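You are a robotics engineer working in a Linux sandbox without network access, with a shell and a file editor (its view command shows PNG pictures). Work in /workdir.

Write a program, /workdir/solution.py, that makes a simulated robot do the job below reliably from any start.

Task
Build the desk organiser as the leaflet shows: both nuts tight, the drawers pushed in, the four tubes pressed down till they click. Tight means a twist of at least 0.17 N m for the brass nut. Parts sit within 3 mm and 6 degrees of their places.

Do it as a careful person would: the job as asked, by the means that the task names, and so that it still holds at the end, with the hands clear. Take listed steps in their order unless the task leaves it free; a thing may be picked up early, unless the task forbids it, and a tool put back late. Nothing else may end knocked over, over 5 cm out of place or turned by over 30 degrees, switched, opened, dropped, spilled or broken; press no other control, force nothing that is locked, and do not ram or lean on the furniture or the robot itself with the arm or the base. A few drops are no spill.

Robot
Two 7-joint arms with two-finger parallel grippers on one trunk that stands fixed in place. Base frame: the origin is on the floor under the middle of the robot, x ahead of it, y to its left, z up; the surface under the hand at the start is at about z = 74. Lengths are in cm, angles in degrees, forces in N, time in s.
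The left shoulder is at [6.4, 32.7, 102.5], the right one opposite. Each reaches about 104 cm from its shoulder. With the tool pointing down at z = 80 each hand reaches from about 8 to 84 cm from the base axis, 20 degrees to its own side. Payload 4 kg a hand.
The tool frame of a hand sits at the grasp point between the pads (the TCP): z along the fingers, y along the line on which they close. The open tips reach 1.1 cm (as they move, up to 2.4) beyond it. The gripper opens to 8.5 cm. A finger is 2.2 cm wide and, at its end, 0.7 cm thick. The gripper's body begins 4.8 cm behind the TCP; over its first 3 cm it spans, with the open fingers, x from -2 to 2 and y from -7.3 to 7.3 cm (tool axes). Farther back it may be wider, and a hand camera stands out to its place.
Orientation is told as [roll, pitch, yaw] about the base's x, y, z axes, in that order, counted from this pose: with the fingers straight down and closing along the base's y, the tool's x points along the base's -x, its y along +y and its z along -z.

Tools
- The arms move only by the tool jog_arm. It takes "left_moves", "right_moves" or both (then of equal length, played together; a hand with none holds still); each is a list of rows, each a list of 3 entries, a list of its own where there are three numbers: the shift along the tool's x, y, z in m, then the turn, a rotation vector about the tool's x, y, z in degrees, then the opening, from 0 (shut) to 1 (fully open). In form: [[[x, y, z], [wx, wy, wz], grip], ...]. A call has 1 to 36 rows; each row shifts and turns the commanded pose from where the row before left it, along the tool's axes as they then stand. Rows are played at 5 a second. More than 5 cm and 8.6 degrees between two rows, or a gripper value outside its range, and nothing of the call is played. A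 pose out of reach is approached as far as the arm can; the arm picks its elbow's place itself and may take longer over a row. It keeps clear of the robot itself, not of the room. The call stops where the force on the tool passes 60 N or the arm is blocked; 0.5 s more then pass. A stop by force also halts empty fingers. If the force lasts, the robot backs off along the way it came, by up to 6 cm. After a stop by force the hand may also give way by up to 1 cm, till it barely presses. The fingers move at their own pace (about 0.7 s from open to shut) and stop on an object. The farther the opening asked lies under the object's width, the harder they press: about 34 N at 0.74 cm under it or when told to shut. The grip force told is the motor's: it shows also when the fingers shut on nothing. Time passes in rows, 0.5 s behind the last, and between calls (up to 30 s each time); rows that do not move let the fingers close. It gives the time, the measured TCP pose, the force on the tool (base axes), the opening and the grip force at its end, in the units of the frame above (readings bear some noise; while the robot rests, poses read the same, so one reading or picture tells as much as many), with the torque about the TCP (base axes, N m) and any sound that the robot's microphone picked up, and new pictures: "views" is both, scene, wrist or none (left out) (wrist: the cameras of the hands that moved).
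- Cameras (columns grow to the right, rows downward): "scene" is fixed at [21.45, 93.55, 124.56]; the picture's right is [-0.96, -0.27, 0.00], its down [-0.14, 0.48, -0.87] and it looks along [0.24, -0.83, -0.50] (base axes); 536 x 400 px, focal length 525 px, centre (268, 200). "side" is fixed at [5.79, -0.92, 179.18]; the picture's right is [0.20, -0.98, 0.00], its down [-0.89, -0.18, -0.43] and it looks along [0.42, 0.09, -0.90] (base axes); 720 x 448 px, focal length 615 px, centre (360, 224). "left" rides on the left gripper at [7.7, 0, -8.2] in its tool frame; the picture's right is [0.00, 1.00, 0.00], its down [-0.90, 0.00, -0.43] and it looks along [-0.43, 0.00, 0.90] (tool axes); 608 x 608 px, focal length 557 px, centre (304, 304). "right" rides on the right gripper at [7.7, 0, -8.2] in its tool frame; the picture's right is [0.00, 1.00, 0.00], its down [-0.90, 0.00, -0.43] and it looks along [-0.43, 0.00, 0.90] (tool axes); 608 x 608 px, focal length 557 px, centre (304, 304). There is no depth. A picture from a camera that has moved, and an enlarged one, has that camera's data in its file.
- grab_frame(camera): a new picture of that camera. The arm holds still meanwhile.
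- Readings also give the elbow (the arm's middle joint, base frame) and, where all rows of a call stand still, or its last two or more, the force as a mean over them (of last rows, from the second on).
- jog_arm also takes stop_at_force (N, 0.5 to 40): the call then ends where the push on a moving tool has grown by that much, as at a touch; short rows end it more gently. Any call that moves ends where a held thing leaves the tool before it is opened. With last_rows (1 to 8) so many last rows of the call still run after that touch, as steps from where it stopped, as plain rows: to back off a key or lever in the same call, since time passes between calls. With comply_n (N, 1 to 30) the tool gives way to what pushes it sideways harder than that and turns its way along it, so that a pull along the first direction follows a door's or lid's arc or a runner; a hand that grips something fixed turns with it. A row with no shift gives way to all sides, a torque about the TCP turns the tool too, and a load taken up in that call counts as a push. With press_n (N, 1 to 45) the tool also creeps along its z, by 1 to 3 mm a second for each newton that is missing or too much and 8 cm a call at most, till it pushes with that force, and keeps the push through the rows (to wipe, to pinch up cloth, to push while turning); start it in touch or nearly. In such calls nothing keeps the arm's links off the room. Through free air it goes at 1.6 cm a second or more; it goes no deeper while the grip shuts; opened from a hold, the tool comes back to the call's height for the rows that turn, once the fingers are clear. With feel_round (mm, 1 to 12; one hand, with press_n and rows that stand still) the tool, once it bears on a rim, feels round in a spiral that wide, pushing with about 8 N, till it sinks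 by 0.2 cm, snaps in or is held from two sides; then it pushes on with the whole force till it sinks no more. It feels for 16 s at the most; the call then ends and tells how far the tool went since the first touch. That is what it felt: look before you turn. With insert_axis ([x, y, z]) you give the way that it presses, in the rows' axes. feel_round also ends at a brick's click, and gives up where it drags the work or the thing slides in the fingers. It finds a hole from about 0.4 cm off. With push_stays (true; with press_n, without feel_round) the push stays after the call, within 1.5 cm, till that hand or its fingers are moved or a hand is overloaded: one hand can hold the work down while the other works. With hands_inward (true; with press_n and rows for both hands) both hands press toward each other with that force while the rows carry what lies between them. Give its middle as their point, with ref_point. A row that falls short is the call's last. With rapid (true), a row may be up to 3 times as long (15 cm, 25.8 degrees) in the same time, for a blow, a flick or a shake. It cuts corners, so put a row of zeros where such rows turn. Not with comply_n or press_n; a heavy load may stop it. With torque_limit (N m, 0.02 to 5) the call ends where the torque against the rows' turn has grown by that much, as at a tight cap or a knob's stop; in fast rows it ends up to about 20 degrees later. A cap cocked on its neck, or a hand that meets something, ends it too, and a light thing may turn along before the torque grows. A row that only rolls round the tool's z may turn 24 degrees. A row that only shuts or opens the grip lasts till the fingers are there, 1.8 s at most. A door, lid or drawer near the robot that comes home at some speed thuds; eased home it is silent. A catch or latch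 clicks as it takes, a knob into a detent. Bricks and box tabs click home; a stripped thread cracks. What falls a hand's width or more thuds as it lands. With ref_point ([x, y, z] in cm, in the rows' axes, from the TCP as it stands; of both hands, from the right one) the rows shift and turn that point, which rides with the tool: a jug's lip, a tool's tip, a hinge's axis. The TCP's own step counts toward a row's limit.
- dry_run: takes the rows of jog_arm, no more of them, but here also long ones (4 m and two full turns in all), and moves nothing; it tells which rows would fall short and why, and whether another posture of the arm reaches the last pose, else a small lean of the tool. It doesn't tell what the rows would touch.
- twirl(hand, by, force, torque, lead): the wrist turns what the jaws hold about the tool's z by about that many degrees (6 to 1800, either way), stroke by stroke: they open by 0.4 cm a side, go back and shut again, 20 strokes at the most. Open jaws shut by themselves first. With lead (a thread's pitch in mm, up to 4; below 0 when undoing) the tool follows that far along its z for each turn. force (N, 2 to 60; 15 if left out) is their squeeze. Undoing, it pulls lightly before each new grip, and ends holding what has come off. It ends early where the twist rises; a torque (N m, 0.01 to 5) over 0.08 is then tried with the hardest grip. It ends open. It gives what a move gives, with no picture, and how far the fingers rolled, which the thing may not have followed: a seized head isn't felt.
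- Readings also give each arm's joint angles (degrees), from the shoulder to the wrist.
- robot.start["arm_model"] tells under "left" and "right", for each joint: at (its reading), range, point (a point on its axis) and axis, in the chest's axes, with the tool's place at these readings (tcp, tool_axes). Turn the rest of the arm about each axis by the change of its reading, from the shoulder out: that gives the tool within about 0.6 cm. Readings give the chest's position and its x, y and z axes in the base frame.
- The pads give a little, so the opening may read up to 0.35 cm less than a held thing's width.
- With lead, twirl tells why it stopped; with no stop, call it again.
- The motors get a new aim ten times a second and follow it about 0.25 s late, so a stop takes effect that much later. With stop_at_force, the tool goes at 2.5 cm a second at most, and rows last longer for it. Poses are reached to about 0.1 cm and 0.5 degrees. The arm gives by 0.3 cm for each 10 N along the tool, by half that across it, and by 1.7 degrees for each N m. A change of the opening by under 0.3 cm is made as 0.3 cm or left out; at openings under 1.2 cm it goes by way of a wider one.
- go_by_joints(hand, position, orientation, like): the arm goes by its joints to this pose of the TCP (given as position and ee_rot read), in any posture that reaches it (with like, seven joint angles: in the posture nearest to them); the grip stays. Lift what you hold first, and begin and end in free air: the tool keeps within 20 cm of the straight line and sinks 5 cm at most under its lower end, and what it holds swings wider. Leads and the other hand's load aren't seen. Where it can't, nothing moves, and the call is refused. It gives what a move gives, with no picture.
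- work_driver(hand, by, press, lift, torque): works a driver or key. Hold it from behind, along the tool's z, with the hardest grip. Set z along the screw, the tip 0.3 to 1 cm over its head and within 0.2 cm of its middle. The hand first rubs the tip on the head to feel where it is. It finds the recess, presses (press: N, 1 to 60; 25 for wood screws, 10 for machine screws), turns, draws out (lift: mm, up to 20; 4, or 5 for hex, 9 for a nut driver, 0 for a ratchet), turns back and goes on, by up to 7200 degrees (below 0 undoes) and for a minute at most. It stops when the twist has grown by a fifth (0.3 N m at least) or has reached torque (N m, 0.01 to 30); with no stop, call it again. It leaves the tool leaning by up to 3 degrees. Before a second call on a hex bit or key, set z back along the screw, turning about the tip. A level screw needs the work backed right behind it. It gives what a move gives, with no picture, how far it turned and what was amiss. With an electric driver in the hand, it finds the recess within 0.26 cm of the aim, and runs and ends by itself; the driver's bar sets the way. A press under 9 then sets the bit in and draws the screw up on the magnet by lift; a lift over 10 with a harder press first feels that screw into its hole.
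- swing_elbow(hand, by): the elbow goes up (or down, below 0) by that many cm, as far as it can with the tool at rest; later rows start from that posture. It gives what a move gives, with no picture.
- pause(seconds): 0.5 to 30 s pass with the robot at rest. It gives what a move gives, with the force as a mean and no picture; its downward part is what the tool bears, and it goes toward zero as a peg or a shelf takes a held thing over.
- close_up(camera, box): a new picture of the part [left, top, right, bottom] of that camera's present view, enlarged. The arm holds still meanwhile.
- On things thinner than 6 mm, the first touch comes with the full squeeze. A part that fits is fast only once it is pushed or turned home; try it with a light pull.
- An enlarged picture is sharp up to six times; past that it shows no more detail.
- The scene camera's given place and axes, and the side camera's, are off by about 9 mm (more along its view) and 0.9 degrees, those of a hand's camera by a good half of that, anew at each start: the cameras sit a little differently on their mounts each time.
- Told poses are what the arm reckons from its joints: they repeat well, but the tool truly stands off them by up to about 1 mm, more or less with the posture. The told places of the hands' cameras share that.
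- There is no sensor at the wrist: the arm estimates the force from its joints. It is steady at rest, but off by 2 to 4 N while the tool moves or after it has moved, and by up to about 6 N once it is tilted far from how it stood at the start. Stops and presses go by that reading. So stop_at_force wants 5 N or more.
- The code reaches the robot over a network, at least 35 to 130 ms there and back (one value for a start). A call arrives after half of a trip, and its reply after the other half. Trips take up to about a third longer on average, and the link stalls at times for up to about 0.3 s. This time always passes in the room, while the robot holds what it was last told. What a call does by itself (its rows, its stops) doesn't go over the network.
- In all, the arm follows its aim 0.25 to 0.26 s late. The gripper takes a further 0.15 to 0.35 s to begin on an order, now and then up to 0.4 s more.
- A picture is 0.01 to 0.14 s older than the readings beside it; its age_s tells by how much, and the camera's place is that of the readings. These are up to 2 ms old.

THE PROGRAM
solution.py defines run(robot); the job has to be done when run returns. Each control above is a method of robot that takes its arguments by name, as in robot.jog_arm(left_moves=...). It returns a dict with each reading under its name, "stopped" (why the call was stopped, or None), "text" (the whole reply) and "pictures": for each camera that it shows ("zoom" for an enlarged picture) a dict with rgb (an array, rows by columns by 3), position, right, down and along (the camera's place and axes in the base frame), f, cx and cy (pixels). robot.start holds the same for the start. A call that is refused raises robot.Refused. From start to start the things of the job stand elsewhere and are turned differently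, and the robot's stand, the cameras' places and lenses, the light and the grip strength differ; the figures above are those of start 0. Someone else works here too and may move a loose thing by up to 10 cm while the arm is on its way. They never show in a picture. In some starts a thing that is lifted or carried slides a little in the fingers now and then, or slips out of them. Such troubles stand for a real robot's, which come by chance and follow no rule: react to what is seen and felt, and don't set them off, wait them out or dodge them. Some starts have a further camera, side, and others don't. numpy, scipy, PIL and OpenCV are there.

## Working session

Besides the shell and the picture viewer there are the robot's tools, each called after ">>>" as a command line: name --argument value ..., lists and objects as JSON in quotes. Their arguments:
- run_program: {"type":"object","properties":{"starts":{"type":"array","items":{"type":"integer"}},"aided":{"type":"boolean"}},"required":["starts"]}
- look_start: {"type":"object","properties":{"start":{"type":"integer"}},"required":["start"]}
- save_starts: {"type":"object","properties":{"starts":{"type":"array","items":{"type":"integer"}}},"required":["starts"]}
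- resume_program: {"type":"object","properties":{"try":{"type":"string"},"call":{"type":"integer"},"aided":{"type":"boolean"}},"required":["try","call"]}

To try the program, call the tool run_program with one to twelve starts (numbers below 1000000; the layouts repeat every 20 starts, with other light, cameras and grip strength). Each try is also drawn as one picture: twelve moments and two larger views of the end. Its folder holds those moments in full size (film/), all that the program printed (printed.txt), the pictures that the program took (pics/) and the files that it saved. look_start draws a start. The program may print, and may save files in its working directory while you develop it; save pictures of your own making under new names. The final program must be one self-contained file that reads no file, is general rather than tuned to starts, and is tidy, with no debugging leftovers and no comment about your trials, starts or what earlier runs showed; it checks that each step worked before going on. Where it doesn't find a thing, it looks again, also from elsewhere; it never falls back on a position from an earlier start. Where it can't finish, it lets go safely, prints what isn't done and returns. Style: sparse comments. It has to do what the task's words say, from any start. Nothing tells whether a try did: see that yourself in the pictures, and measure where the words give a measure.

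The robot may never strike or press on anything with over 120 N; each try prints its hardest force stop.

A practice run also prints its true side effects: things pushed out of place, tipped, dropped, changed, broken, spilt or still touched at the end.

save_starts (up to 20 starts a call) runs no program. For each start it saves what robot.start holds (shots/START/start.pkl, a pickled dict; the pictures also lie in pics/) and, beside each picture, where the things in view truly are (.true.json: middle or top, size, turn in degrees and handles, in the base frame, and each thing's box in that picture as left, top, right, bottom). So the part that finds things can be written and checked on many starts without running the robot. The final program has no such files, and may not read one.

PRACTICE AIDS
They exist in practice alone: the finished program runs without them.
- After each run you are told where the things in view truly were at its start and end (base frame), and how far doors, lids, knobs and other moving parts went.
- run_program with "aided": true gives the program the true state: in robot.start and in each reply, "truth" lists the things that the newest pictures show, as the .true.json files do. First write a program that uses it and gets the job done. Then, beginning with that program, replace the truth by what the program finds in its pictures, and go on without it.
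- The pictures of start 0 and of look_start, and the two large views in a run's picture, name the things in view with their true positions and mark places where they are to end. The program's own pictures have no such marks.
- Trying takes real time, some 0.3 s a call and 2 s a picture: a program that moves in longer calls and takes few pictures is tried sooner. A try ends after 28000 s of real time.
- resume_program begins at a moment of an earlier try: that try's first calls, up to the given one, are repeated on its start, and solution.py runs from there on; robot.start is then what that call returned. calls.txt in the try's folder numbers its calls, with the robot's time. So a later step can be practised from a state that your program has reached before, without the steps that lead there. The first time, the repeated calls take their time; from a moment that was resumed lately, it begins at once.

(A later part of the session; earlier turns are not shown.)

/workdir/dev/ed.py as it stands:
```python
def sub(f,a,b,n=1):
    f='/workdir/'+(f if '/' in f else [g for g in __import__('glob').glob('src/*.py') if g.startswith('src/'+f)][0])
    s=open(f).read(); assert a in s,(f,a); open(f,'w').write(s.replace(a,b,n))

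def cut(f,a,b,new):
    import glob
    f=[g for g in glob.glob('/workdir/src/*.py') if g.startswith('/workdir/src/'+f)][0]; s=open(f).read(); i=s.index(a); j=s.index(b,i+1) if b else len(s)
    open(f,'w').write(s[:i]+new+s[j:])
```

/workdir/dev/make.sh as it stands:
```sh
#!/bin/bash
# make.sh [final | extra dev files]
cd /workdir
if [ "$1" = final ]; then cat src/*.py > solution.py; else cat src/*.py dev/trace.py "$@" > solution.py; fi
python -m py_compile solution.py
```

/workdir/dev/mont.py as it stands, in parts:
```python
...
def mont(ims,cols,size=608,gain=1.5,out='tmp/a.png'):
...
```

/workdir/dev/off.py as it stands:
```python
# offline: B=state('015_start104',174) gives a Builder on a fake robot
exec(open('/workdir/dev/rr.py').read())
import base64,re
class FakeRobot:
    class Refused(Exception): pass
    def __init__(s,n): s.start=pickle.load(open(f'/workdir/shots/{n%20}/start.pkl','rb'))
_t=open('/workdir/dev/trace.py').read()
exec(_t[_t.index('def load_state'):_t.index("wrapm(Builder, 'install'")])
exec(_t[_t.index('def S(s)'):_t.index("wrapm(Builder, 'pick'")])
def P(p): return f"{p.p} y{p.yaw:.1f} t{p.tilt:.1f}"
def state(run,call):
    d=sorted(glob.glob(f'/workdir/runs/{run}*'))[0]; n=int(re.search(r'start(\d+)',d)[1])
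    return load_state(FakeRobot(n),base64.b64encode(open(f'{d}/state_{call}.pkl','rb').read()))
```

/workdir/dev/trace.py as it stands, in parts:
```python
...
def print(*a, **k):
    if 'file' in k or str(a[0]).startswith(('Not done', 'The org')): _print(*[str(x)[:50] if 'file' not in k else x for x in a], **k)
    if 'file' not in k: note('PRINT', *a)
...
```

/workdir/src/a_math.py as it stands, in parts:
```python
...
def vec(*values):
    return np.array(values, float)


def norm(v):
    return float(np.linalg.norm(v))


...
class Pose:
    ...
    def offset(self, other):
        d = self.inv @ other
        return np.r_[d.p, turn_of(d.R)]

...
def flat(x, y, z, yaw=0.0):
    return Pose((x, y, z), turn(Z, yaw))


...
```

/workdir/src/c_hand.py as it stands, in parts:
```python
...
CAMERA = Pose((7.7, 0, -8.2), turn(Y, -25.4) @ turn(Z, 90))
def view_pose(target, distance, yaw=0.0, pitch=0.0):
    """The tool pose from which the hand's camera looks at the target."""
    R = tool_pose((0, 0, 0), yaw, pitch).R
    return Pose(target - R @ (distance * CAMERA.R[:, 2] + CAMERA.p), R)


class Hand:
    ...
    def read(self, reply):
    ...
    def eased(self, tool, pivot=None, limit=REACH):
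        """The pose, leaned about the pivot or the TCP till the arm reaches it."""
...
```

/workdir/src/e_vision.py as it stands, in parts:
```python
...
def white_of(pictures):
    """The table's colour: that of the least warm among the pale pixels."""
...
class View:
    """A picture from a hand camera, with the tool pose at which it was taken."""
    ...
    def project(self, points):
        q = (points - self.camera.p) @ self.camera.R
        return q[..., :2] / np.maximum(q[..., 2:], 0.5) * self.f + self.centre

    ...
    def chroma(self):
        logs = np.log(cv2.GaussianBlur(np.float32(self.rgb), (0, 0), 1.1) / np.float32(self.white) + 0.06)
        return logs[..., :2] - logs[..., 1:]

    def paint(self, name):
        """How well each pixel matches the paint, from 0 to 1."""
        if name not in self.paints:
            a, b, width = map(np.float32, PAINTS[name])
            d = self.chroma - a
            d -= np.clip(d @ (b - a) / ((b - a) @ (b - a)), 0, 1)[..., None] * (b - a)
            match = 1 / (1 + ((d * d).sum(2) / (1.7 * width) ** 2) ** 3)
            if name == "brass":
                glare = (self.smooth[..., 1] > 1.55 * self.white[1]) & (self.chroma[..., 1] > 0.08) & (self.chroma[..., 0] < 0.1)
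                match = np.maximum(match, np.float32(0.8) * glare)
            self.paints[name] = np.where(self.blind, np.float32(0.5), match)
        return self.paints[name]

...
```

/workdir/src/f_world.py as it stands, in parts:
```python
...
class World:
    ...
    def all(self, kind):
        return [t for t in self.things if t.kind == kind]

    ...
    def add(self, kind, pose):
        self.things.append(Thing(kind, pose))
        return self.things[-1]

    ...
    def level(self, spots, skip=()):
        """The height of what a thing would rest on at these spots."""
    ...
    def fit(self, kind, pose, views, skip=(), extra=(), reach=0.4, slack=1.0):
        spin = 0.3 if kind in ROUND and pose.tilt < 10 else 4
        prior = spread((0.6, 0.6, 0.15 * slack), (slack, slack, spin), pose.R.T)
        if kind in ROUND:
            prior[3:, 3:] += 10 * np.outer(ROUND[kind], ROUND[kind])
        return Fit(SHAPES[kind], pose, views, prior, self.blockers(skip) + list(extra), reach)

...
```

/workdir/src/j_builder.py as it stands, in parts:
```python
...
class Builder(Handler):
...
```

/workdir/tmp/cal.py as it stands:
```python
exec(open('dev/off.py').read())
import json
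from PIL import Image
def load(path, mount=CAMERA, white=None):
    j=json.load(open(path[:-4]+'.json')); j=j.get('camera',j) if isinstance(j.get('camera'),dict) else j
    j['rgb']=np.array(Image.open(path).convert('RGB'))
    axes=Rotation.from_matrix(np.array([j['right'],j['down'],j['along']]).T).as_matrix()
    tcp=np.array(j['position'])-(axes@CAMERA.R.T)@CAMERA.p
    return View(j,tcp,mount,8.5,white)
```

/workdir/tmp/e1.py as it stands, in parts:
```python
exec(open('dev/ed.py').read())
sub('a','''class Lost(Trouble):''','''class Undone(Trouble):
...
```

```bash
cd /workdir; sed -n 1,245p src/f_world.py
```

```text
def resting(kind, axis=X, degrees=0.0):
    R = turn(axis, degrees)
    return Pose((0, 0, -(SHAPES[kind].corners @ R[2]).min()), R)


# How things may rest: the pose on their support, the period of the yaw, the search step, and whether in a slot.
RESTS = {
    "floor": [(Pose(), 360, 1.0, False)],
    "deck": [(Pose(), 360, 1.0, False)],
    "reel": [(Pose(1.6 * Z), 180, 0.45, True), (resting("reel"), 180, 0.45, False),
             (resting("reel", X, 63.5), 360, 0.45, False), (resting("reel", X, 90), 0, 0.45, False)],
    "nut": [(Pose(), 0, 0.3, False), (resting("nut", X, 180), 0, 0.3, False), (resting("nut", Y, 90), 360, 0.3, False)],
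    "drawer": [(Pose(), 360, 0.7, False)] + [(resting("drawer", *r), 360, 0.7, False)
                                             for r in ((X, 90), (X, -90), (Y, 90), (X, 180))],
    **{kind: [(Pose(), 180, 0.35, True), (resting(kind, X, 90), period, 0.5, False)]
       for kind, period in (("wall", 180), ("cheek", 360), ("divider", 360))},
    **{kind: [(Pose(), 0, 0.45, True), (resting(kind, Y, 90), 360, 0.5, False), (resting(kind, X, 180), 0, 0.45, False)]
       for kind in TUBE_LENGTHS},
}
# How they may also stand after a fall.
ODD_RESTS = {
    "deck": [Pose((ROD_TOP - 0.5) * Z), *(resting("deck", Y, a) for a in (40, -40, 115, -115, 95, -95, 70, -70))],
    **{kind: [resting(kind, Y, a) for a in leans]
       for kind, leans in (("wall", (0, 90)), ("cheek", (0, 180, 85)), ("divider", (0, 180, 90)))},
}
KIT = {"divider": 1, "reel": 1, "drawer": 2, "wall": 3, "cheek": 2, "blue": 1, "pink": 1, "green": 1, "yellow": 1, "nut": 2}
PLATFORMS = {"board": BOARD_TOP, "floor": FLOOR_TOP, "deck": DECK_THICKNESS}
ROUND = {"nut": Z, "reel": Y, **{kind: Z for kind in TUBE_LENGTHS}}
SEEN, SURE, CERTAIN, FINE = 0.5, 0.66, 0.78, 0.25
PAD_LINES = [((-1.07, 0.01, -0.6), (-1.07, 0.01, -2.2)), ((-0.5, 0, -0.04), (0.55, 0, -0.04)),
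             ((1.02, 0.2, -0.24), (1.02, 0.55, -0.24))]


def lookalikes(kind):
    """The turns that leave most of a part's outline as it is."""
    height = {"nut": 1.8, "drawer": 3.93, "divider": 7.5, "cheek": 4.4, **TUBE_LENGTHS}.get(kind)
    spins = [Pose(R=turn(Z, a)) for a in {"drawer": (90, 180, 270), "deck": (180,)}.get(kind, ())]
    return spins + [Pose(height * Z, turn(Y, 180)) @ s for s in [Pose(), *spins] if height]


class Thing:
    def __init__(self, kind, pose):
        self.kind, self.shape, self.pose = kind, SHAPES[kind], pose
        self.seat, self.sure = None, True

    @property
    def middle(self):
        return self.pose @ self.shape.middle


def grid(low, high, step):
    return np.stack(np.meshgrid(*(np.arange(a, b + 1e-6, step) for a, b in zip(low, high))), -1).reshape(-1, 2)


def overlap(a, pose_a, b, pose_b, margin=0.1):
    if norm(pose_a @ a.middle - pose_b @ b.middle) > a.radius + b.radius:
        return False
    inner = (pose_b.inv @ pose_a) @ (a.skin[:, :3] - 0.15 * a.skin[:, 3:])
    return (clearance(b.prisms, inner) < margin).mean() > 0.3


def distinct(fits, count, least):
    """The best fits that are not in each other's way."""
    kept = []
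    for fit in sorted(fits, key=lambda f: -f.quality):
        pairs = [(fit.shape, fit.pose, k.shape, k.pose) for k in kept]
        if len(kept) < count and fit.quality > least and not any(room_between(*p) < -0.15 or overlap(*p) for p in pairs):
            kept.append(fit)
    return kept


class World:
    """What is known of the things on the table; a thing in a hand is not among them."""

    def __init__(self):
        self.table, self.things = 74.0, []

    def all(self, kind):
        return [t for t in self.things if t.kind == kind]

    def loose(self):
        return [t for t in self.things if t.kind in KIT and not t.seat]

    def add(self, kind, pose):
        self.things.append(Thing(kind, pose))
        return self.things[-1]

    def blockers(self, skip=()):
        return [(t.shape, t.pose, -0.03 if t.kind in PLATFORMS else 0.05)
                for t in self.things if t not in skip and t.kind != "leaflet"]

    def level(self, spots, skip=()):
        """The height of what a thing would rest on at these spots."""
        z = np.full(len(spots), self.table)
        for t in self.things:
            if t.kind in PLATFORMS and t not in skip:
                local = (t.pose.inv @ lifted(spots, t.pose.p[2]))[:, :2]
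                on = ((local > t.shape.low[:2]) & (local < t.shape.high[:2])).all(1)
                z[on] = np.maximum(z[on], t.pose.p[2] + PLATFORMS[t.kind])
        return z

    def room(self, shape, pose, skip=()):
        """The least gap to the other things; flat supports count as a little farther, as their height is well known."""
        gaps = [(pose @ shape.corners)[:, 2].min() - self.table + 0.08]
        gaps += [room_between(shape, pose, t.shape, t.pose) + 0.08 * (t.kind in PLATFORMS) for t in self.things if t not in skip]
        return min(gaps)

    def taken(self, kind, pose, skip):
        """Whether a known thing already fills this place."""
        return any(overlap(SHAPES[kind], pose, t.shape, t.pose, 0 if t.kind == "deck" else 0.1)
                   for t in self.things if t not in skip and t.kind not in ("board", "floor", "leaflet"))

    def fit(self, kind, pose, views, skip=(), extra=(), reach=0.4, slack=1.0):
        spin = 0.3 if kind in ROUND and pose.tilt < 10 else 4
        prior = spread((0.6, 0.6, 0.15 * slack), (slack, slack, spin), pose.R.T)
        if kind in ROUND:
            prior[3:, 3:] += 10 * np.outer(ROUND[kind], ROUND[kind])
        return Fit(SHAPES[kind], pose, views, prior, self.blockers(skip) + list(extra), reach)

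    def settled(self, kind, pose, skip=()):
        """The nearest pose in which the thing rests squarely on what is under it."""
        shape = SHAPES[kind]
        if kind in ROUND:
            axis = pose.R @ ROUND[kind]
            up = np.sign(axis[2]) * axis if abs(axis[2]) > 0.7 else unit(Z - axis[2] * axis)
        else:
            up = max(np.vstack([pose.R.T, -pose.R.T]), key=lambda a: a[2])
        R = aligning(up, Z) @ pose.R
        p = pose @ shape.middle - R @ shape.middle
        heights = [-(shape.corners @ R[2]).min()] + [r.p[2] for r, *_, slotted in RESTS[kind] if slotted]
        level = self.level((pose @ shape.middle)[None, :2], skip)[0]
        return Pose((*p[:2], min(level + np.array(heights), key=lambda z: abs(z - p[2]))), R)

    def refit(self, kind, pose, views, skip=(), extra=()):
        """Fits a loose thing anew; it counts as resting squarely unless the pictures tell against that."""
        free = self.fit(kind, pose, views, skip, extra, slack=3)
        square = self.fit(kind, self.settled(kind, free.pose, skip), views, skip, extra, 0.25, 0.15)
        return square if square.support > free.support - 0.08 else free

    def right_way_round(self, kind, fit, skip):
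        """The fit itself, or that of a lookalike pose if it matches clearly better."""
        def merit(f):
            corners = f.pose @ f.shape.corners
            sunk = self.level((f.pose @ f.shape.middle)[None, :2], skip)[0] - corners[:, 2].min() if kind == "nut" else 0
            # An upturned drawer shows no edge that an upright one lacks.
            upturned = kind == "drawer" and f.pose.tilt > 150
            return (f.quality + 0.15 * f.marks + 1.5 * f.contrast * (kind in ROUND) + 0.03 * (f is fit)
                    - 0.13 * upturned - 0.6 * np.clip(sunk - 0.15, 0, 0.3))

        return max([fit] + [self.fit(kind, fit.pose @ twin, fit.views, skip, reach=0.25) for twin in lookalikes(kind)], key=merit)

    def organiser(self):
        """The floor with what is built in, and the other things as blockers."""
        built = [t for t in self.things if t.seat]
        plates = [t for t in built if t.kind in ("floor", "wall", "deck", "cheek", "divider")]
        shape = Assembly([(t.shape, t.seat) for t in plates], [(t.shape, t.seat) for t in built if t not in plates])
        return shape, self.blockers(built)

    def fit_organiser(self, pose, views, extra=(), reach=0.4, slack=1.0, rise=0.06):
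        shape, blockers = self.organiser()
        prior = spread((0.6, 0.6, rise * slack), (0.15 * slack, 0.15 * slack, 2), pose.R.T)
        return Fit(shape, pose, views, prior, blockers + list(extra), reach, flat(*pose.p[:2], self.table, pose.yaw))

    def find(self, kind, views, low, high, skip=(), yaws=None, count=1, loose=False, least=SEEN):
        """Up to count fits of a kind of thing whose middle lies between low and high, best first."""
        shape, fits = SHAPES[kind], []
        odd = [(rest, 360, RESTS[kind][-1][2], False) for rest in ODD_RESTS.get(kind, ()) if loose]
        for rest, period, step, slotted in RESTS[kind] + odd:
            spots = grid(low, high, step)
            spots = lifted(spots, self.table if kind in PLATFORMS else self.level(spots, skip))
            for t in self.things:
                if t not in skip and t.kind not in PLATFORMS and t.kind != "leaflet":
                    spots = spots[clearance(t.shape.prisms, t.pose.inv @ (spots + 0.3 * Z)) > 0.1]
            pitch = np.degrees(1.2 * step / shape.radius)
            turns = np.arange(0, period or 1, pitch)
            if slotted:
                spots = spots[spots[:, 2] > self.table + 0.5]
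                turns = [t.pose.yaw for t in self.things if t.kind in ("board", "floor")] if period else turns
            elif yaws is not None:
                turns = np.arange(yaws[0], yaws[1], pitch)
            poses = [f for view in views for f in search(view, shape, rest, turns, spots, step, count + 2, loose)]
            tried = []
            for _, pose in sorted(poses, key=lambda f: -f[0]):
                if len(tried) < 4 * count + 4 and not self.taken(kind, pose, skip) and not any(
                        norm(pose.p - p.p) < step and (not period or abs(wrap(pose.gap(p)[1], period)) < 12) for p in tried):
                    tried.append(pose)
                    fits.append(self.fit(kind, pose, views, skip, reach=0.8 * step, slack=1 + 4 * loose).discount())
            kept = distinct(fits, count, SEEN)
            if len(kept) == count and kept[-1].quality > CERTAIN:
                break
        if loose and len(views) > 1 and not (len(kept) == count and kept[-1].quality > 0.85):
            for fit in sorted(fits, key=lambda f: -f.quality)[:3 + count]:
                showing = [v for v in views if v.inside(v.project(fit.pose @ shape.middle))] or views
                pose = tumble(showing, shape, fit.pose)
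                if not self.taken(kind, pose, skip) and (pose @ shape.corners)[:, 2].min() > self.table - 0.5:
                    fits.append(self.fit(kind, pose, views, skip, reach=0.25, slack=5).discount())
                    fits[-1].support -= 0.04
        return [self.right_way_round(kind, fit, skip) for fit in distinct(fits, count, least)]

    def update_near(self, thing, views):
        """Finds the loose parts round a thing anew, as it may have knocked them."""
        for other in self.loose():
            if other is not thing and room_between(thing.shape, thing.pose, other.shape, other.pose, 2.5) < 2.5:
                fits, spot = [self.fit(other.kind, other.pose, views, [other], slack=3)], other.middle[:2]
                if fits[0].support < 0.75:
                    fits += self.find(other.kind, views, spot - 4, spot + 4, [other], loose=True, least=0.45)
                best = max(fits, key=lambda f: f.support)
                if best.support > 0.55 and best.count > 30:
                    other.pose = best.pose
                other.sure &= best.support > 0.75

    def best_cover(self, spots, marks, half):
        """The oblong of this half size that holds most of the marks on a fine grid: their share, and its pose."""
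        marks = np.float32(marks).reshape(-1, int((spots[:, 1] == spots[0, 1]).sum()))
        window, best = lifted(grid((-22, -22), (22, 22), FINE), 0), []
        for yaw in range(-30, 31, 2):
            inside = np.clip((half - abs(window @ turn(Z, yaw))[:, :2]).min(1) + 0.5, 0, 1)
            kernel = np.float32(inside / inside.sum()).reshape(round(44 / FINE) + 1, -1)
            cover = cv2.filter2D(marks, -1, kernel, borderType=cv2.BORDER_CONSTANT)
            best.append((cover.max(), flat(*spots[cover.argmax(), :2], self.table, yaw)))
        return max(best, key=lambda b: b[0])

    def find_board(self, views, low, high):
        """The tray that the parts come on, from the patch of its colour."""
        shape, spots = SHAPES["board"], lifted(grid(low, high, FINE), self.table + BOARD_TOP)
        patch = np.any([view.sample(view.paint("board") > 0.7, spots) > 0 for view in views], axis=0)
        cover, pose = self.best_cover(spots, patch, shape.high[:2])
        if cover < 0.35:
            return None
        pose = Fit(shape, pose, views, spread((1, 1, 0.01), (0.01, 0.01, 2)), self.blockers(), 1.0).pose
        return flat(*pose.p[:2], self.table, pose.yaw)

    def find_leaflet(self, views, low, high):
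        """The standing leaflet, from the dark line at its foot."""
        spots, disc = lifted(grid(low, high, FINE), self.table), np.ones((9, 9), np.uint8)
        lines = [cv2.morphologyEx(np.log(view.smooth[..., 1]), cv2.MORPH_BLACKHAT, disc) > 0.12 for view in views]
        marks = np.array([view.sample(cv2.dilate(np.uint8(line), disc[:5, :5]), spots) for view, line in zip(views, lines)])
        cover, pose = self.best_cover(spots, (marks > 0).sum(0) / ((marks >= 0).sum(0) + 0.5), vec(0, 21))
        return pose if cover > 0.4 else None


def pad_outline(opening):
    """Edge rows along the silhouette of both fingertips, as the hand's camera sees them."""
```

```bash
cd /workdir; cat > tmp/stress.py <<'E'
exec(open('tmp/cal.py').read())
import sys,time
cv2.setNumThreads(1)
def survey(d,fx):
    n=int(d.split('start')[1]); B=Builder(FakeRobot(n)); rng=np.random.default_rng(0)
    q={s:sorted(glob.glob(f'{d}/pics/*_{s}.png'))[1:] for s in ('left','right')}
    w={s:white_of([np.array(Image.open(f).convert('RGB')) for f in q[s][1:4]]) for s in q}
    used=[0]
    def look_at(hand,target,distance,yaw=0.,pitch=0.):
        want=hand.eased(view_pose(target,distance,yaw,pitch),target,69)
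        best=None
        for f in q[hand.side][:14]:
            j=json.load(open(f[:-4]+'.json')); e=norm(np.array(j['position'])-(want@CAMERA).p)+20*norm(np.array(j['right'])-(want@CAMERA).R[:,0])
            if best is None or e<best[0]: best=(e,f,j)
        e,f,j=best
        if e>9: raise StopIteration(f'needs a further view {hand.side} {distance} {yaw}')
        used[0]+=1
        j['rgb']=np.uint8(np.clip(fx(np.float32(Image.open(f).convert('RGB')),w[hand.side],rng),0,255))
        axes=Rotation.from_matrix(np.array([j['right'],j['down'],j['along']]).T).as_matrix()
        return View(j,np.array(j['position'])-(axes@CAMERA.R.T)@CAMERA.p,hand.mount,8.5,hand.white)
    B.look_at=look_at
    for h in B.hands: h.move=lambda *a,**k:None; h.set_opening=lambda *a:None
    msg=''
    try: B.survey()
    except (Trouble,StopIteration) as e: msg=str(e)
    return B,msg
def cast(G=None,warm=None,green=None,blur=0,noise=0):
    def fx(im,w,rng):
        g=G or w[1]; u=np.log(w[0]/w[2]) if warm is None else warm; v=np.log(w[1]/np.sqrt(w[0]*w[2])) if green is None else green
        t=g*np.exp([u/2-v,0,-u/2-v]); im=im*np.float32(t/w)
        if blur: im=cv2.GaussianBlur(im,(0,0),blur)
        return im+rng.normal(0,noise,im.shape) if noise else im
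    return fx
FX={'plain':cast(),'dark':cast(G=80,noise=2),'bright':cast(G=220),'warm':cast(warm=0.42,green=0.0),'cool':cast(warm=-0.22),'green':cast(green=0.13),'magenta':cast(green=-0.08),'blur':cast(blur=1.2),'noise':cast(noise=7),'brightcool':cast(G=205,warm=-0.15),'brightwarm':cast(G=190,warm=0.33)}
if __name__=='__main__':
  for d in sys.argv[1:]:
    ref=None
    for name,fx in FX.items():
        t=time.time(); B,msg=survey(d,fx); ref=ref or B
        miss=[];worst=0
        for th in ref.world.things:
            c=[norm(o.middle-th.middle) for o in B.world.all(th.kind)]
            if not c or min(c)>0.5: miss.append((th.kind,round(min(c),1) if c else None))
            else: worst=max(worst,min(c))
        dm=[np.round(abs(a.mount.offset(b.mount)).reshape(2,3).max(1),2).tolist() for a,b in zip(ref.hands,B.hands)]
        print(d[-8:],name,len(B.world.things),f'worst {worst:.2f}',dm,miss if len(miss)<8 else 'many',msg,f'{time.time()-t:.0f}s',flush=True)
E
(OMP_NUM_THREADS=1 python3 tmp/stress.py runs/056_start235 > tmp/s1.txt 2>&1 &); OMP_NUM_THREADS=1 timeout 560 python3 tmp/stress.py runs/055_start226 > tmp/s2.txt 2>&1; sleep 5; cat tmp/s1.txt tmp/s2.txt
```

```text
start235 plain 19 worst 0.00 [[0.0, 0.0], [0.0, 0.0]] []  89s
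start235 dark 20 worst 0.37 [[0.0, 0.0], [0.0, 0.0]] []  39s
start235 bright 18 worst 0.01 [[0.0, 0.0], [0.0, 0.0]] [('nut', None)]  85s
start235 warm 18 worst 0.01 [[0.0, 0.0], [0.0, 0.0]] [('nut', None)]  96s
start235 cool 19 worst 0.01 [[0.0, 0.0], [0.0, 0.0]] []  91s
start226 plain 20 worst 0.00 [[0.0, 0.0], [0.0, 0.0]] []  38s
start226 dark 20 worst 0.02 [[0.0, 0.0], [0.0, 0.0]] []  45s
start226 bright 20 worst 0.03 [[0.0, 0.0], [0.0, 0.0]] []  32s
start226 warm 20 worst 0.01 [[0.0, 0.0], [0.0, 0.0]] []  35s
start226 cool 20 worst 0.01 [[0.0, 0.0], [0.0, 0.0]] []  34s
start226 green 20 worst 0.00 [[0.0, 0.0], [0.0, 0.0]] []  44s
start226 magenta 20 worst 0.01 [[0.0, 0.0], [0.0, 0.0]] []  50s
start226 blur 20 worst 0.04 [[0.0, 0.01], [0.0, 0.01]] []  52s
start226 noise 20 worst 0.21 [[0.0, 0.0], [0.0, 0.0]] [('drawer', 16.5), ('wall', 9.0), ('wall', 4.5)]  73s
start226 brightcool 20 worst 0.04 [[0.0, 0.0], [0.0, 0.0]] []  43s
start226 brightwarm 20 worst 0.03 [[0.0, 0.0], [0.0, 0.0]] []  40s
```

```bash
cd /workdir; cat > tmp/t5.py <<'E'
exec(open('tmp/cal.py').read())
rows=[];seen=set()
def grain(im):
    g=np.float32(im); k=np.array([[1,-2,1],[-2,4,-2],[1,-2,1]],np.float32)/6
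    r=cv2.filter2D(g,-1,k)[g[...,1]>60]; r=abs(r); return float(np.sqrt((r[r<np.percentile(r,90)]**2).mean())/0.79)
def sharp(im):
    g=np.float32(im[...,1]); g0=cv2.GaussianBlur(g,(0,0),0.5); g1=cv2.GaussianBlur(g,(0,0),1.5)
    m=lambda a: np.percentile(np.hypot(cv2.Sobel(a,-1,1,0),cv2.Sobel(a,-1,0,1)),99.5)
    return m(g0)/m(g1)
for d in sorted(glob.glob('runs/*_start*'))[::-1]:
    n=d.split('start')[1]
    for side in ('left','right'):
        fs=sorted(glob.glob(f'{d}/pics/*_{side}.png'))
        if (n,side) in seen or len(fs)<8: continue
        seen.add((n,side)); im=np.array(Image.open(fs[3]).convert('RGB')); w=white_of([im])[1]
        rows.append((d,side,grain(im),grain(im)/w*138,sharp(im)))
U=np.array([r[2:] for r in rows]); print(np.round(np.percentile(U,[0,2,10,50,90,98,100],axis=0),2))
for i in np.argsort(-U[:,1])[:4]: print(rows[i])
for i in np.argsort(U[:,2])[:3]: print(rows[i])
im=np.array(Image.open(sorted(glob.glob('runs/055_start226/pics/*_left.png'))[3]).convert('RGB'))
print(grain(im),grain(np.uint8(np.clip(im+np.random.normal(0,7,im.shape),0,255))),sharp(im),sharp(cv2.GaussianBlur(im,(0,0),1.2)))
E
python3 tmp/t5.py; cat tmp/s1.txt | tail -6
```

```text
[[0.41 0.35 1.26]
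 [0.43 0.39 1.45]
 [0.48 0.46 1.49]
 [0.64 0.65 1.73]
 [1.13 1.1  1.95]
 [1.25 1.25 2.02]
 [1.4  1.37 2.1 ]]
('runs/040_start151', 'right', 1.274430513381958, np.float32(1.3693151), np.float32(1.8266115))
('runs/049_start1025', 'left', 1.1221235990524292, np.float32(1.3561296), np.float32(1.3143691))
('runs/022_start158', 'left', 1.2356586456298828, np.float32(1.2815099), np.float32(2.0009286))
('runs/020_start114', 'right', 1.2282770872116089, np.float32(1.2584853), np.float32(1.8938456))
('runs/044_start1022', 'right', 0.46015486121177673, np.float32(0.4515653), np.float32(1.2560465))
('runs/049_start1025', 'left', 1.1221235990524292, np.float32(1.3561296), np.float32(1.3143691))
('runs/054_start1050', 'right', 0.4306441843509674, np.float32(0.41980678), np.float32(1.4166191))
0.9036539196968079 7.215464115142822 1.9761224 1.397344
start235 dark 20 worst 0.37 [[0.0, 0.0], [0.0, 0.0]] []  39s
start235 bright 18 worst 0.01 [[0.0, 0.0], [0.0, 0.0]] [('nut', None)]  85s
start235 warm 18 worst 0.01 [[0.0, 0.0], [0.0, 0.0]] [('nut', None)]  96s
start235 cool 19 worst 0.01 [[0.0, 0.0], [0.0, 0.0]] []  91s
start235 green 19 worst 0.01 [[0.0, 0.0], [0.0, 0.0]] []  96s
start235 magenta 19 worst 0.01 [[0.0, 0.0], [0.0, 0.0]] []  87s
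```

```bash
cd /workdir; cat > tmp/t6.py <<'E'
exec(open('tmp/stress.py').read().split("if __name__")[0])
d='runs/056_start235'
keep={}
_stock=Builder.stock
def stock(self,views): keep['views']=list(views); return _stock(self,views) or True
Builder.stock=stock
B,msg=survey(d,FX['plain']); views=keep['views']; W=B.world
print([(t.kind,np.round(t.middle,1)) for t in W.all('nut')],B.left.white)
W.things=[t for t in W.things if t.kind!='nut']
out=[]
for xy in ((46.6,36.5),(43.9,32.8)):
    z=W.level(np.array([xy]))[0]
    for v in views[:2]:
        f=W.fit('nut',flat(*xy,z),[v]); print(xy,P(f.pose),f'q{f.quality:.2f} s{f.support:.2f} c{f.colour:.2f} n{f.count}')
for v in views[:2]:
    c=np.int32(v.project(vec(45.2,34.6,76))); s=(slice(max(c[1]-70,0),c[1]+70),slice(max(c[0]-70,0),c[0]+70))
    out+= [('rgb',v.rgb[s]),('brass',np.uint8(255*v.paint('brass')[s])[...,None].repeat(3,2))]
    px=np.int32(v.project(vec(46.6+0.6,36.5,z+1.8))); print(v.rgb[px[1],px[0]],v.chroma[px[1],px[0]])
mont(out,4,400)
E
python3 tmp/t6.py; grep -n "PAINTS" -A8 src/d_parts.py | head -20; sed -n '/^def search/,/^def [a-z]*(/p' src/e_vision.py
```

```text
[('nut', array([44. , 32.7, 75.9]))] [167.5  169.31 159.69]
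(46.6, 36.5) [46.62 36.34 75.24] y0.0 t0.1 q0.06 s0.74 c0.07 n140
(46.6, 36.5) [46.67 36.42 75.23] y0.0 t0.0 q0.76 s0.78 c0.94 n138
(43.9, 32.8) [43.94 32.7  75.24] y0.0 t0.1 q0.71 s0.93 c0.70 n135
(43.9, 32.8) [43.96 32.74 75.23] y0.0 t0.1 q0.82 s0.86 c0.89 n152
[242 250 216] [-0.02  0.1 ]
[169 134  44] [0.22 0.93]
def search(view, shape, rest, yaws, spots, step, most=4, loose=False):
    """The best-looking poses of a shape that rests as told, over the spots (its middle, on the support) and yaws."""
    rest = rest.shifted(-(rest @ shape.middle) * (1, 1, 0))
    spots = spots[view.inside(view.project(spots + rest @ shape.middle), 0)]
    skin = np.flatnonzero(((rest @ shape.skin[:, :3])[:, 2] > 0.05) & (shape.skin[:, 3:] @ rest.R[2] > -0.5)
                          & (shape.paints != "steel"))
    edges = np.flatnonzero((rest @ shape.edges[:, :3])[:, 2] > -0.05)
    skin, edges = skin[some(skin, 90)], edges[some(edges, 260)]
    present = np.max([view.paint(name) * ~view.blind for name in np.unique(shape.paints[skin])], axis=0)
    size = 2 * int(min(0.4 * shape.radius, 2.0) * view.scale(view.on_level(view.centre, 76)[0])) + 1
    spots = spots[cv2.blur(present, (size, size))[view.cells(view.project(spots + rest @ shape.middle))] > 0.12]
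    if not len(spots):
        return []

    def poses(states):
        R = Rotation.from_euler("xyz", states[:, 3:], degrees=True).as_matrix()
        return R @ rest.R, states[:, :3] + R @ rest.p

    def best(states, n, faces, rims=0, slack=0.0):
        merit = []
        for part in np.array_split(states, len(states) // 3000 + 1):
            R, p = poses(part)
            merit.append(np.minimum(colour_merit(view, shape, skin[:faces], R, p), 0.9)
                         * (edge_merit(view, shape, edges[:rims], R, p, slack) if rims else 1))
        merit = np.concatenate(merit)
        order = np.argsort(-merit)[:n]
        order = order[merit[order] > 0.55 * merit.max()]
        return states[order], merit[order]

    states = np.array([np.c_[spots, np.zeros((len(spots), 2)), np.full(len(spots), yaw)] for yaw in yaws]).reshape(-1, 6)
    states, _ = best(states, 30000, 20)
    states, _ = best(states, 2500, 20, 50, step)
    states, _ = best(states, 600, 60, 260, 0.7 * step)
    seeds = []
    for state in states:
        if len(seeds) < 3 * most and all(norm(state[:2] - s[:2]) > 2 * step or abs(wrap(state[5] - s[5])) > 30 for s in seeds):
            seeds.append(state)
    rng = np.random.default_rng(0)
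    swing = np.degrees(1 / shape.radius)
    scatter = step * vec(1, 1, loose, loose * swing, loose * swing, swing * (len(yaws) > 1))
    found = []
    for state in seeds:
        for share in (0.7, 0.5, 0.35, 0.2) * (1 + loose):
            (state,), (merit,) = best(np.vstack([state, state + share * scatter * rng.normal(size=(40, 6))]),
                                      1, 60, 260, share * step)
        R, p = poses(state[None])
        found.append((merit, Pose(p[0], R[0])))
    return sorted(found, key=lambda f: -f[0])[:2 * most]


def tumble(views, shape, pose):
```

View /workdir/tmp/a.png

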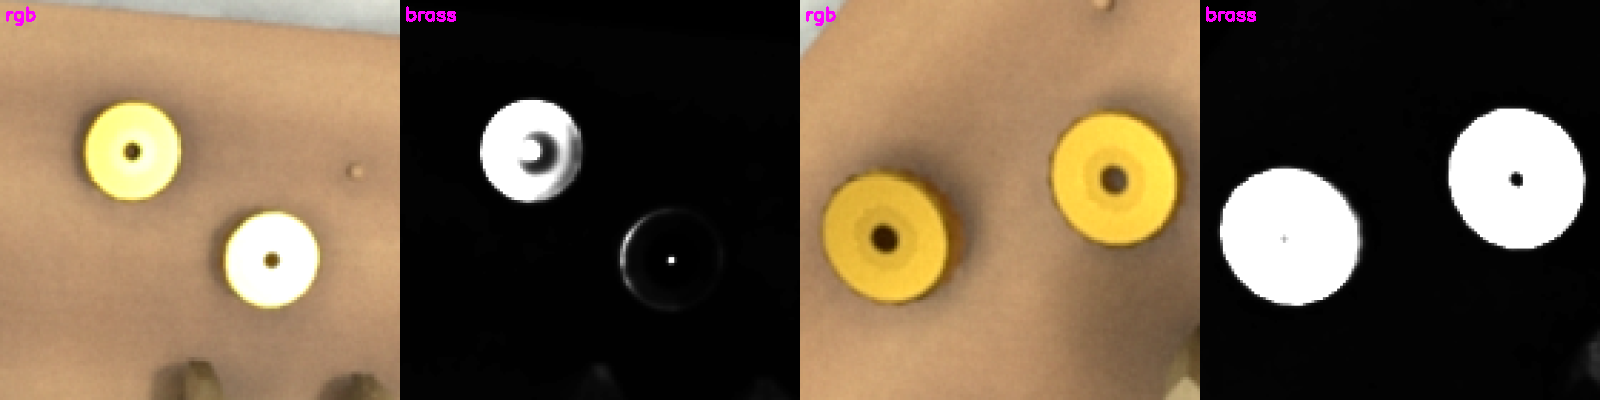

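```bash
cd /workdir; cat > tmp/e.py <<'E'
exec(open('dev/ed.py').read())
cut('e', "                glare = (self.smooth[..., 1] > 1.55", "                match = np.maximum(match, np.float32(0.8) * glare)", '''                tinted = (self.chroma[..., 1] > 0.08) & (self.chroma[..., 0] < 0.1)
                glare = (self.smooth[..., 1] > min(1.55 * self.white[1], 255)) & (tinted | (self.smooth[..., 2] > 235))
''')
E
python3 tmp/e.py; dev/make.sh final; python3 tmp/t6.py; sed -i "s/^if __name__=='__main__':/if __name__=='__main__':\n  import os\n  FX={k:FX[k] for k in os.environ.get('FX',' '.join(FX)).split()}/" tmp/stress.py;  (FX="plain bright warm brightcool" OMP_NUM_THREADS=1 python3 tmp/stress.py runs/056_start235 runs/056_start237 > tmp/s1.txt 2>&1 &); FX="plain bright brightwarm" OMP_NUM_THREADS=1 timeout 500 python3 tmp/stress.py runs/055_start226 runs/056_start234 runs/055_start229 > tmp/s2.txt 2>&1; cat tmp/s1.txt tmp/s2.txt
```

```text
[('nut', array([44. , 32.7, 75.9])), ('nut', array([46.7, 36.4, 75.9]))] [167.5  169.31 159.69]
(46.6, 36.5) [46.62 36.34 75.24] y0.0 t0.1 q0.44 s0.74 c0.55 n140
(46.6, 36.5) [46.67 36.42 75.23] y0.0 t0.0 q0.76 s0.78 c0.94 n138
(43.9, 32.8) [43.94 32.7  75.24] y0.0 t0.1 q0.71 s0.93 c0.70 n135
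(43.9, 32.8) [43.96 32.74 75.23] y0.0 t0.1 q0.82 s0.86 c0.89 n152
[242 250 216] [-0.02  0.1 ]
[169 134  44] [0.22 0.93]
start235 plain 20 worst 0.00 [[0.0, 0.0], [0.0, 0.0]] []  62s
start235 bright 20 worst 0.04 [[0.0, 0.0], [0.0, 0.0]] []  63s
start235 warm 20 worst 0.01 [[0.0, 0.0], [0.0, 0.0]] []  62s
start235 brightcool 20 worst 0.04 [[0.0, 0.0], [0.0, 0.0]] []  61s
start237 plain 2 worst 0.00 [[0.0, 0.0], [0.0, 0.0]] [] needs a further view right 36 0 12s
start237 bright 2 worst 0.00 [[0.0, 0.0], [0.0, 0.0]] [] needs a further view right 36 0 12s
start237 warm 2 worst 0.00 [[0.0, 0.0], [0.0, 0.0]] [] needs a further view right 36 0 12s
start237 brightcool 2 worst 0.00 [[0.0, 0.0], [0.0, 0.0]] [] needs a further view right start235 brightcool 19 worst 0.02 [[0.0, 0.0], [0.0, 0.0]] []  152s
start235 brightwarm 18 worst 0.01 [[0.0, 0.0], [0.0, 0.0]] [('nut', None)]  99s
start226 plain 20 worst 0.00 [[0.0, 0.0], [0.0, 0.0]] []  72s
start226 bright 20 worst 0.03 [[0.0, 0.0], [0.0, 0.0]] []  73s
start226 brightwarm 20 worst 0.03 [[0.0, 0.0], [0.0, 0.0]] []  72s
start234 plain 20 worst 0.00 [[0.0, 0.0], [0.0, 0.0]] []  71s
start234 bright 20 worst 0.02 [[0.0, 0.0], [0.0, 0.0]] []  51s
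start234 brightwarm 20 worst 0.01 [[0.0, 0.0], [0.0, 0.0]] []  36s
start229 plain 20 worst 0.00 [[0.0, 0.0], [0.0, 0.0]] []  46s
start229 bright 20 worst 0.05 [[0.0, 0.0], [0.0, 0.0]] []  40s
```

```bash
cd /workdir; pkill -f stress.py; cp solution.py tmp/final_057.py; dev/make.sh; df -h /workdir | tail -1
```

```text
/dev/vda        252G   18G   64G  22% /
```

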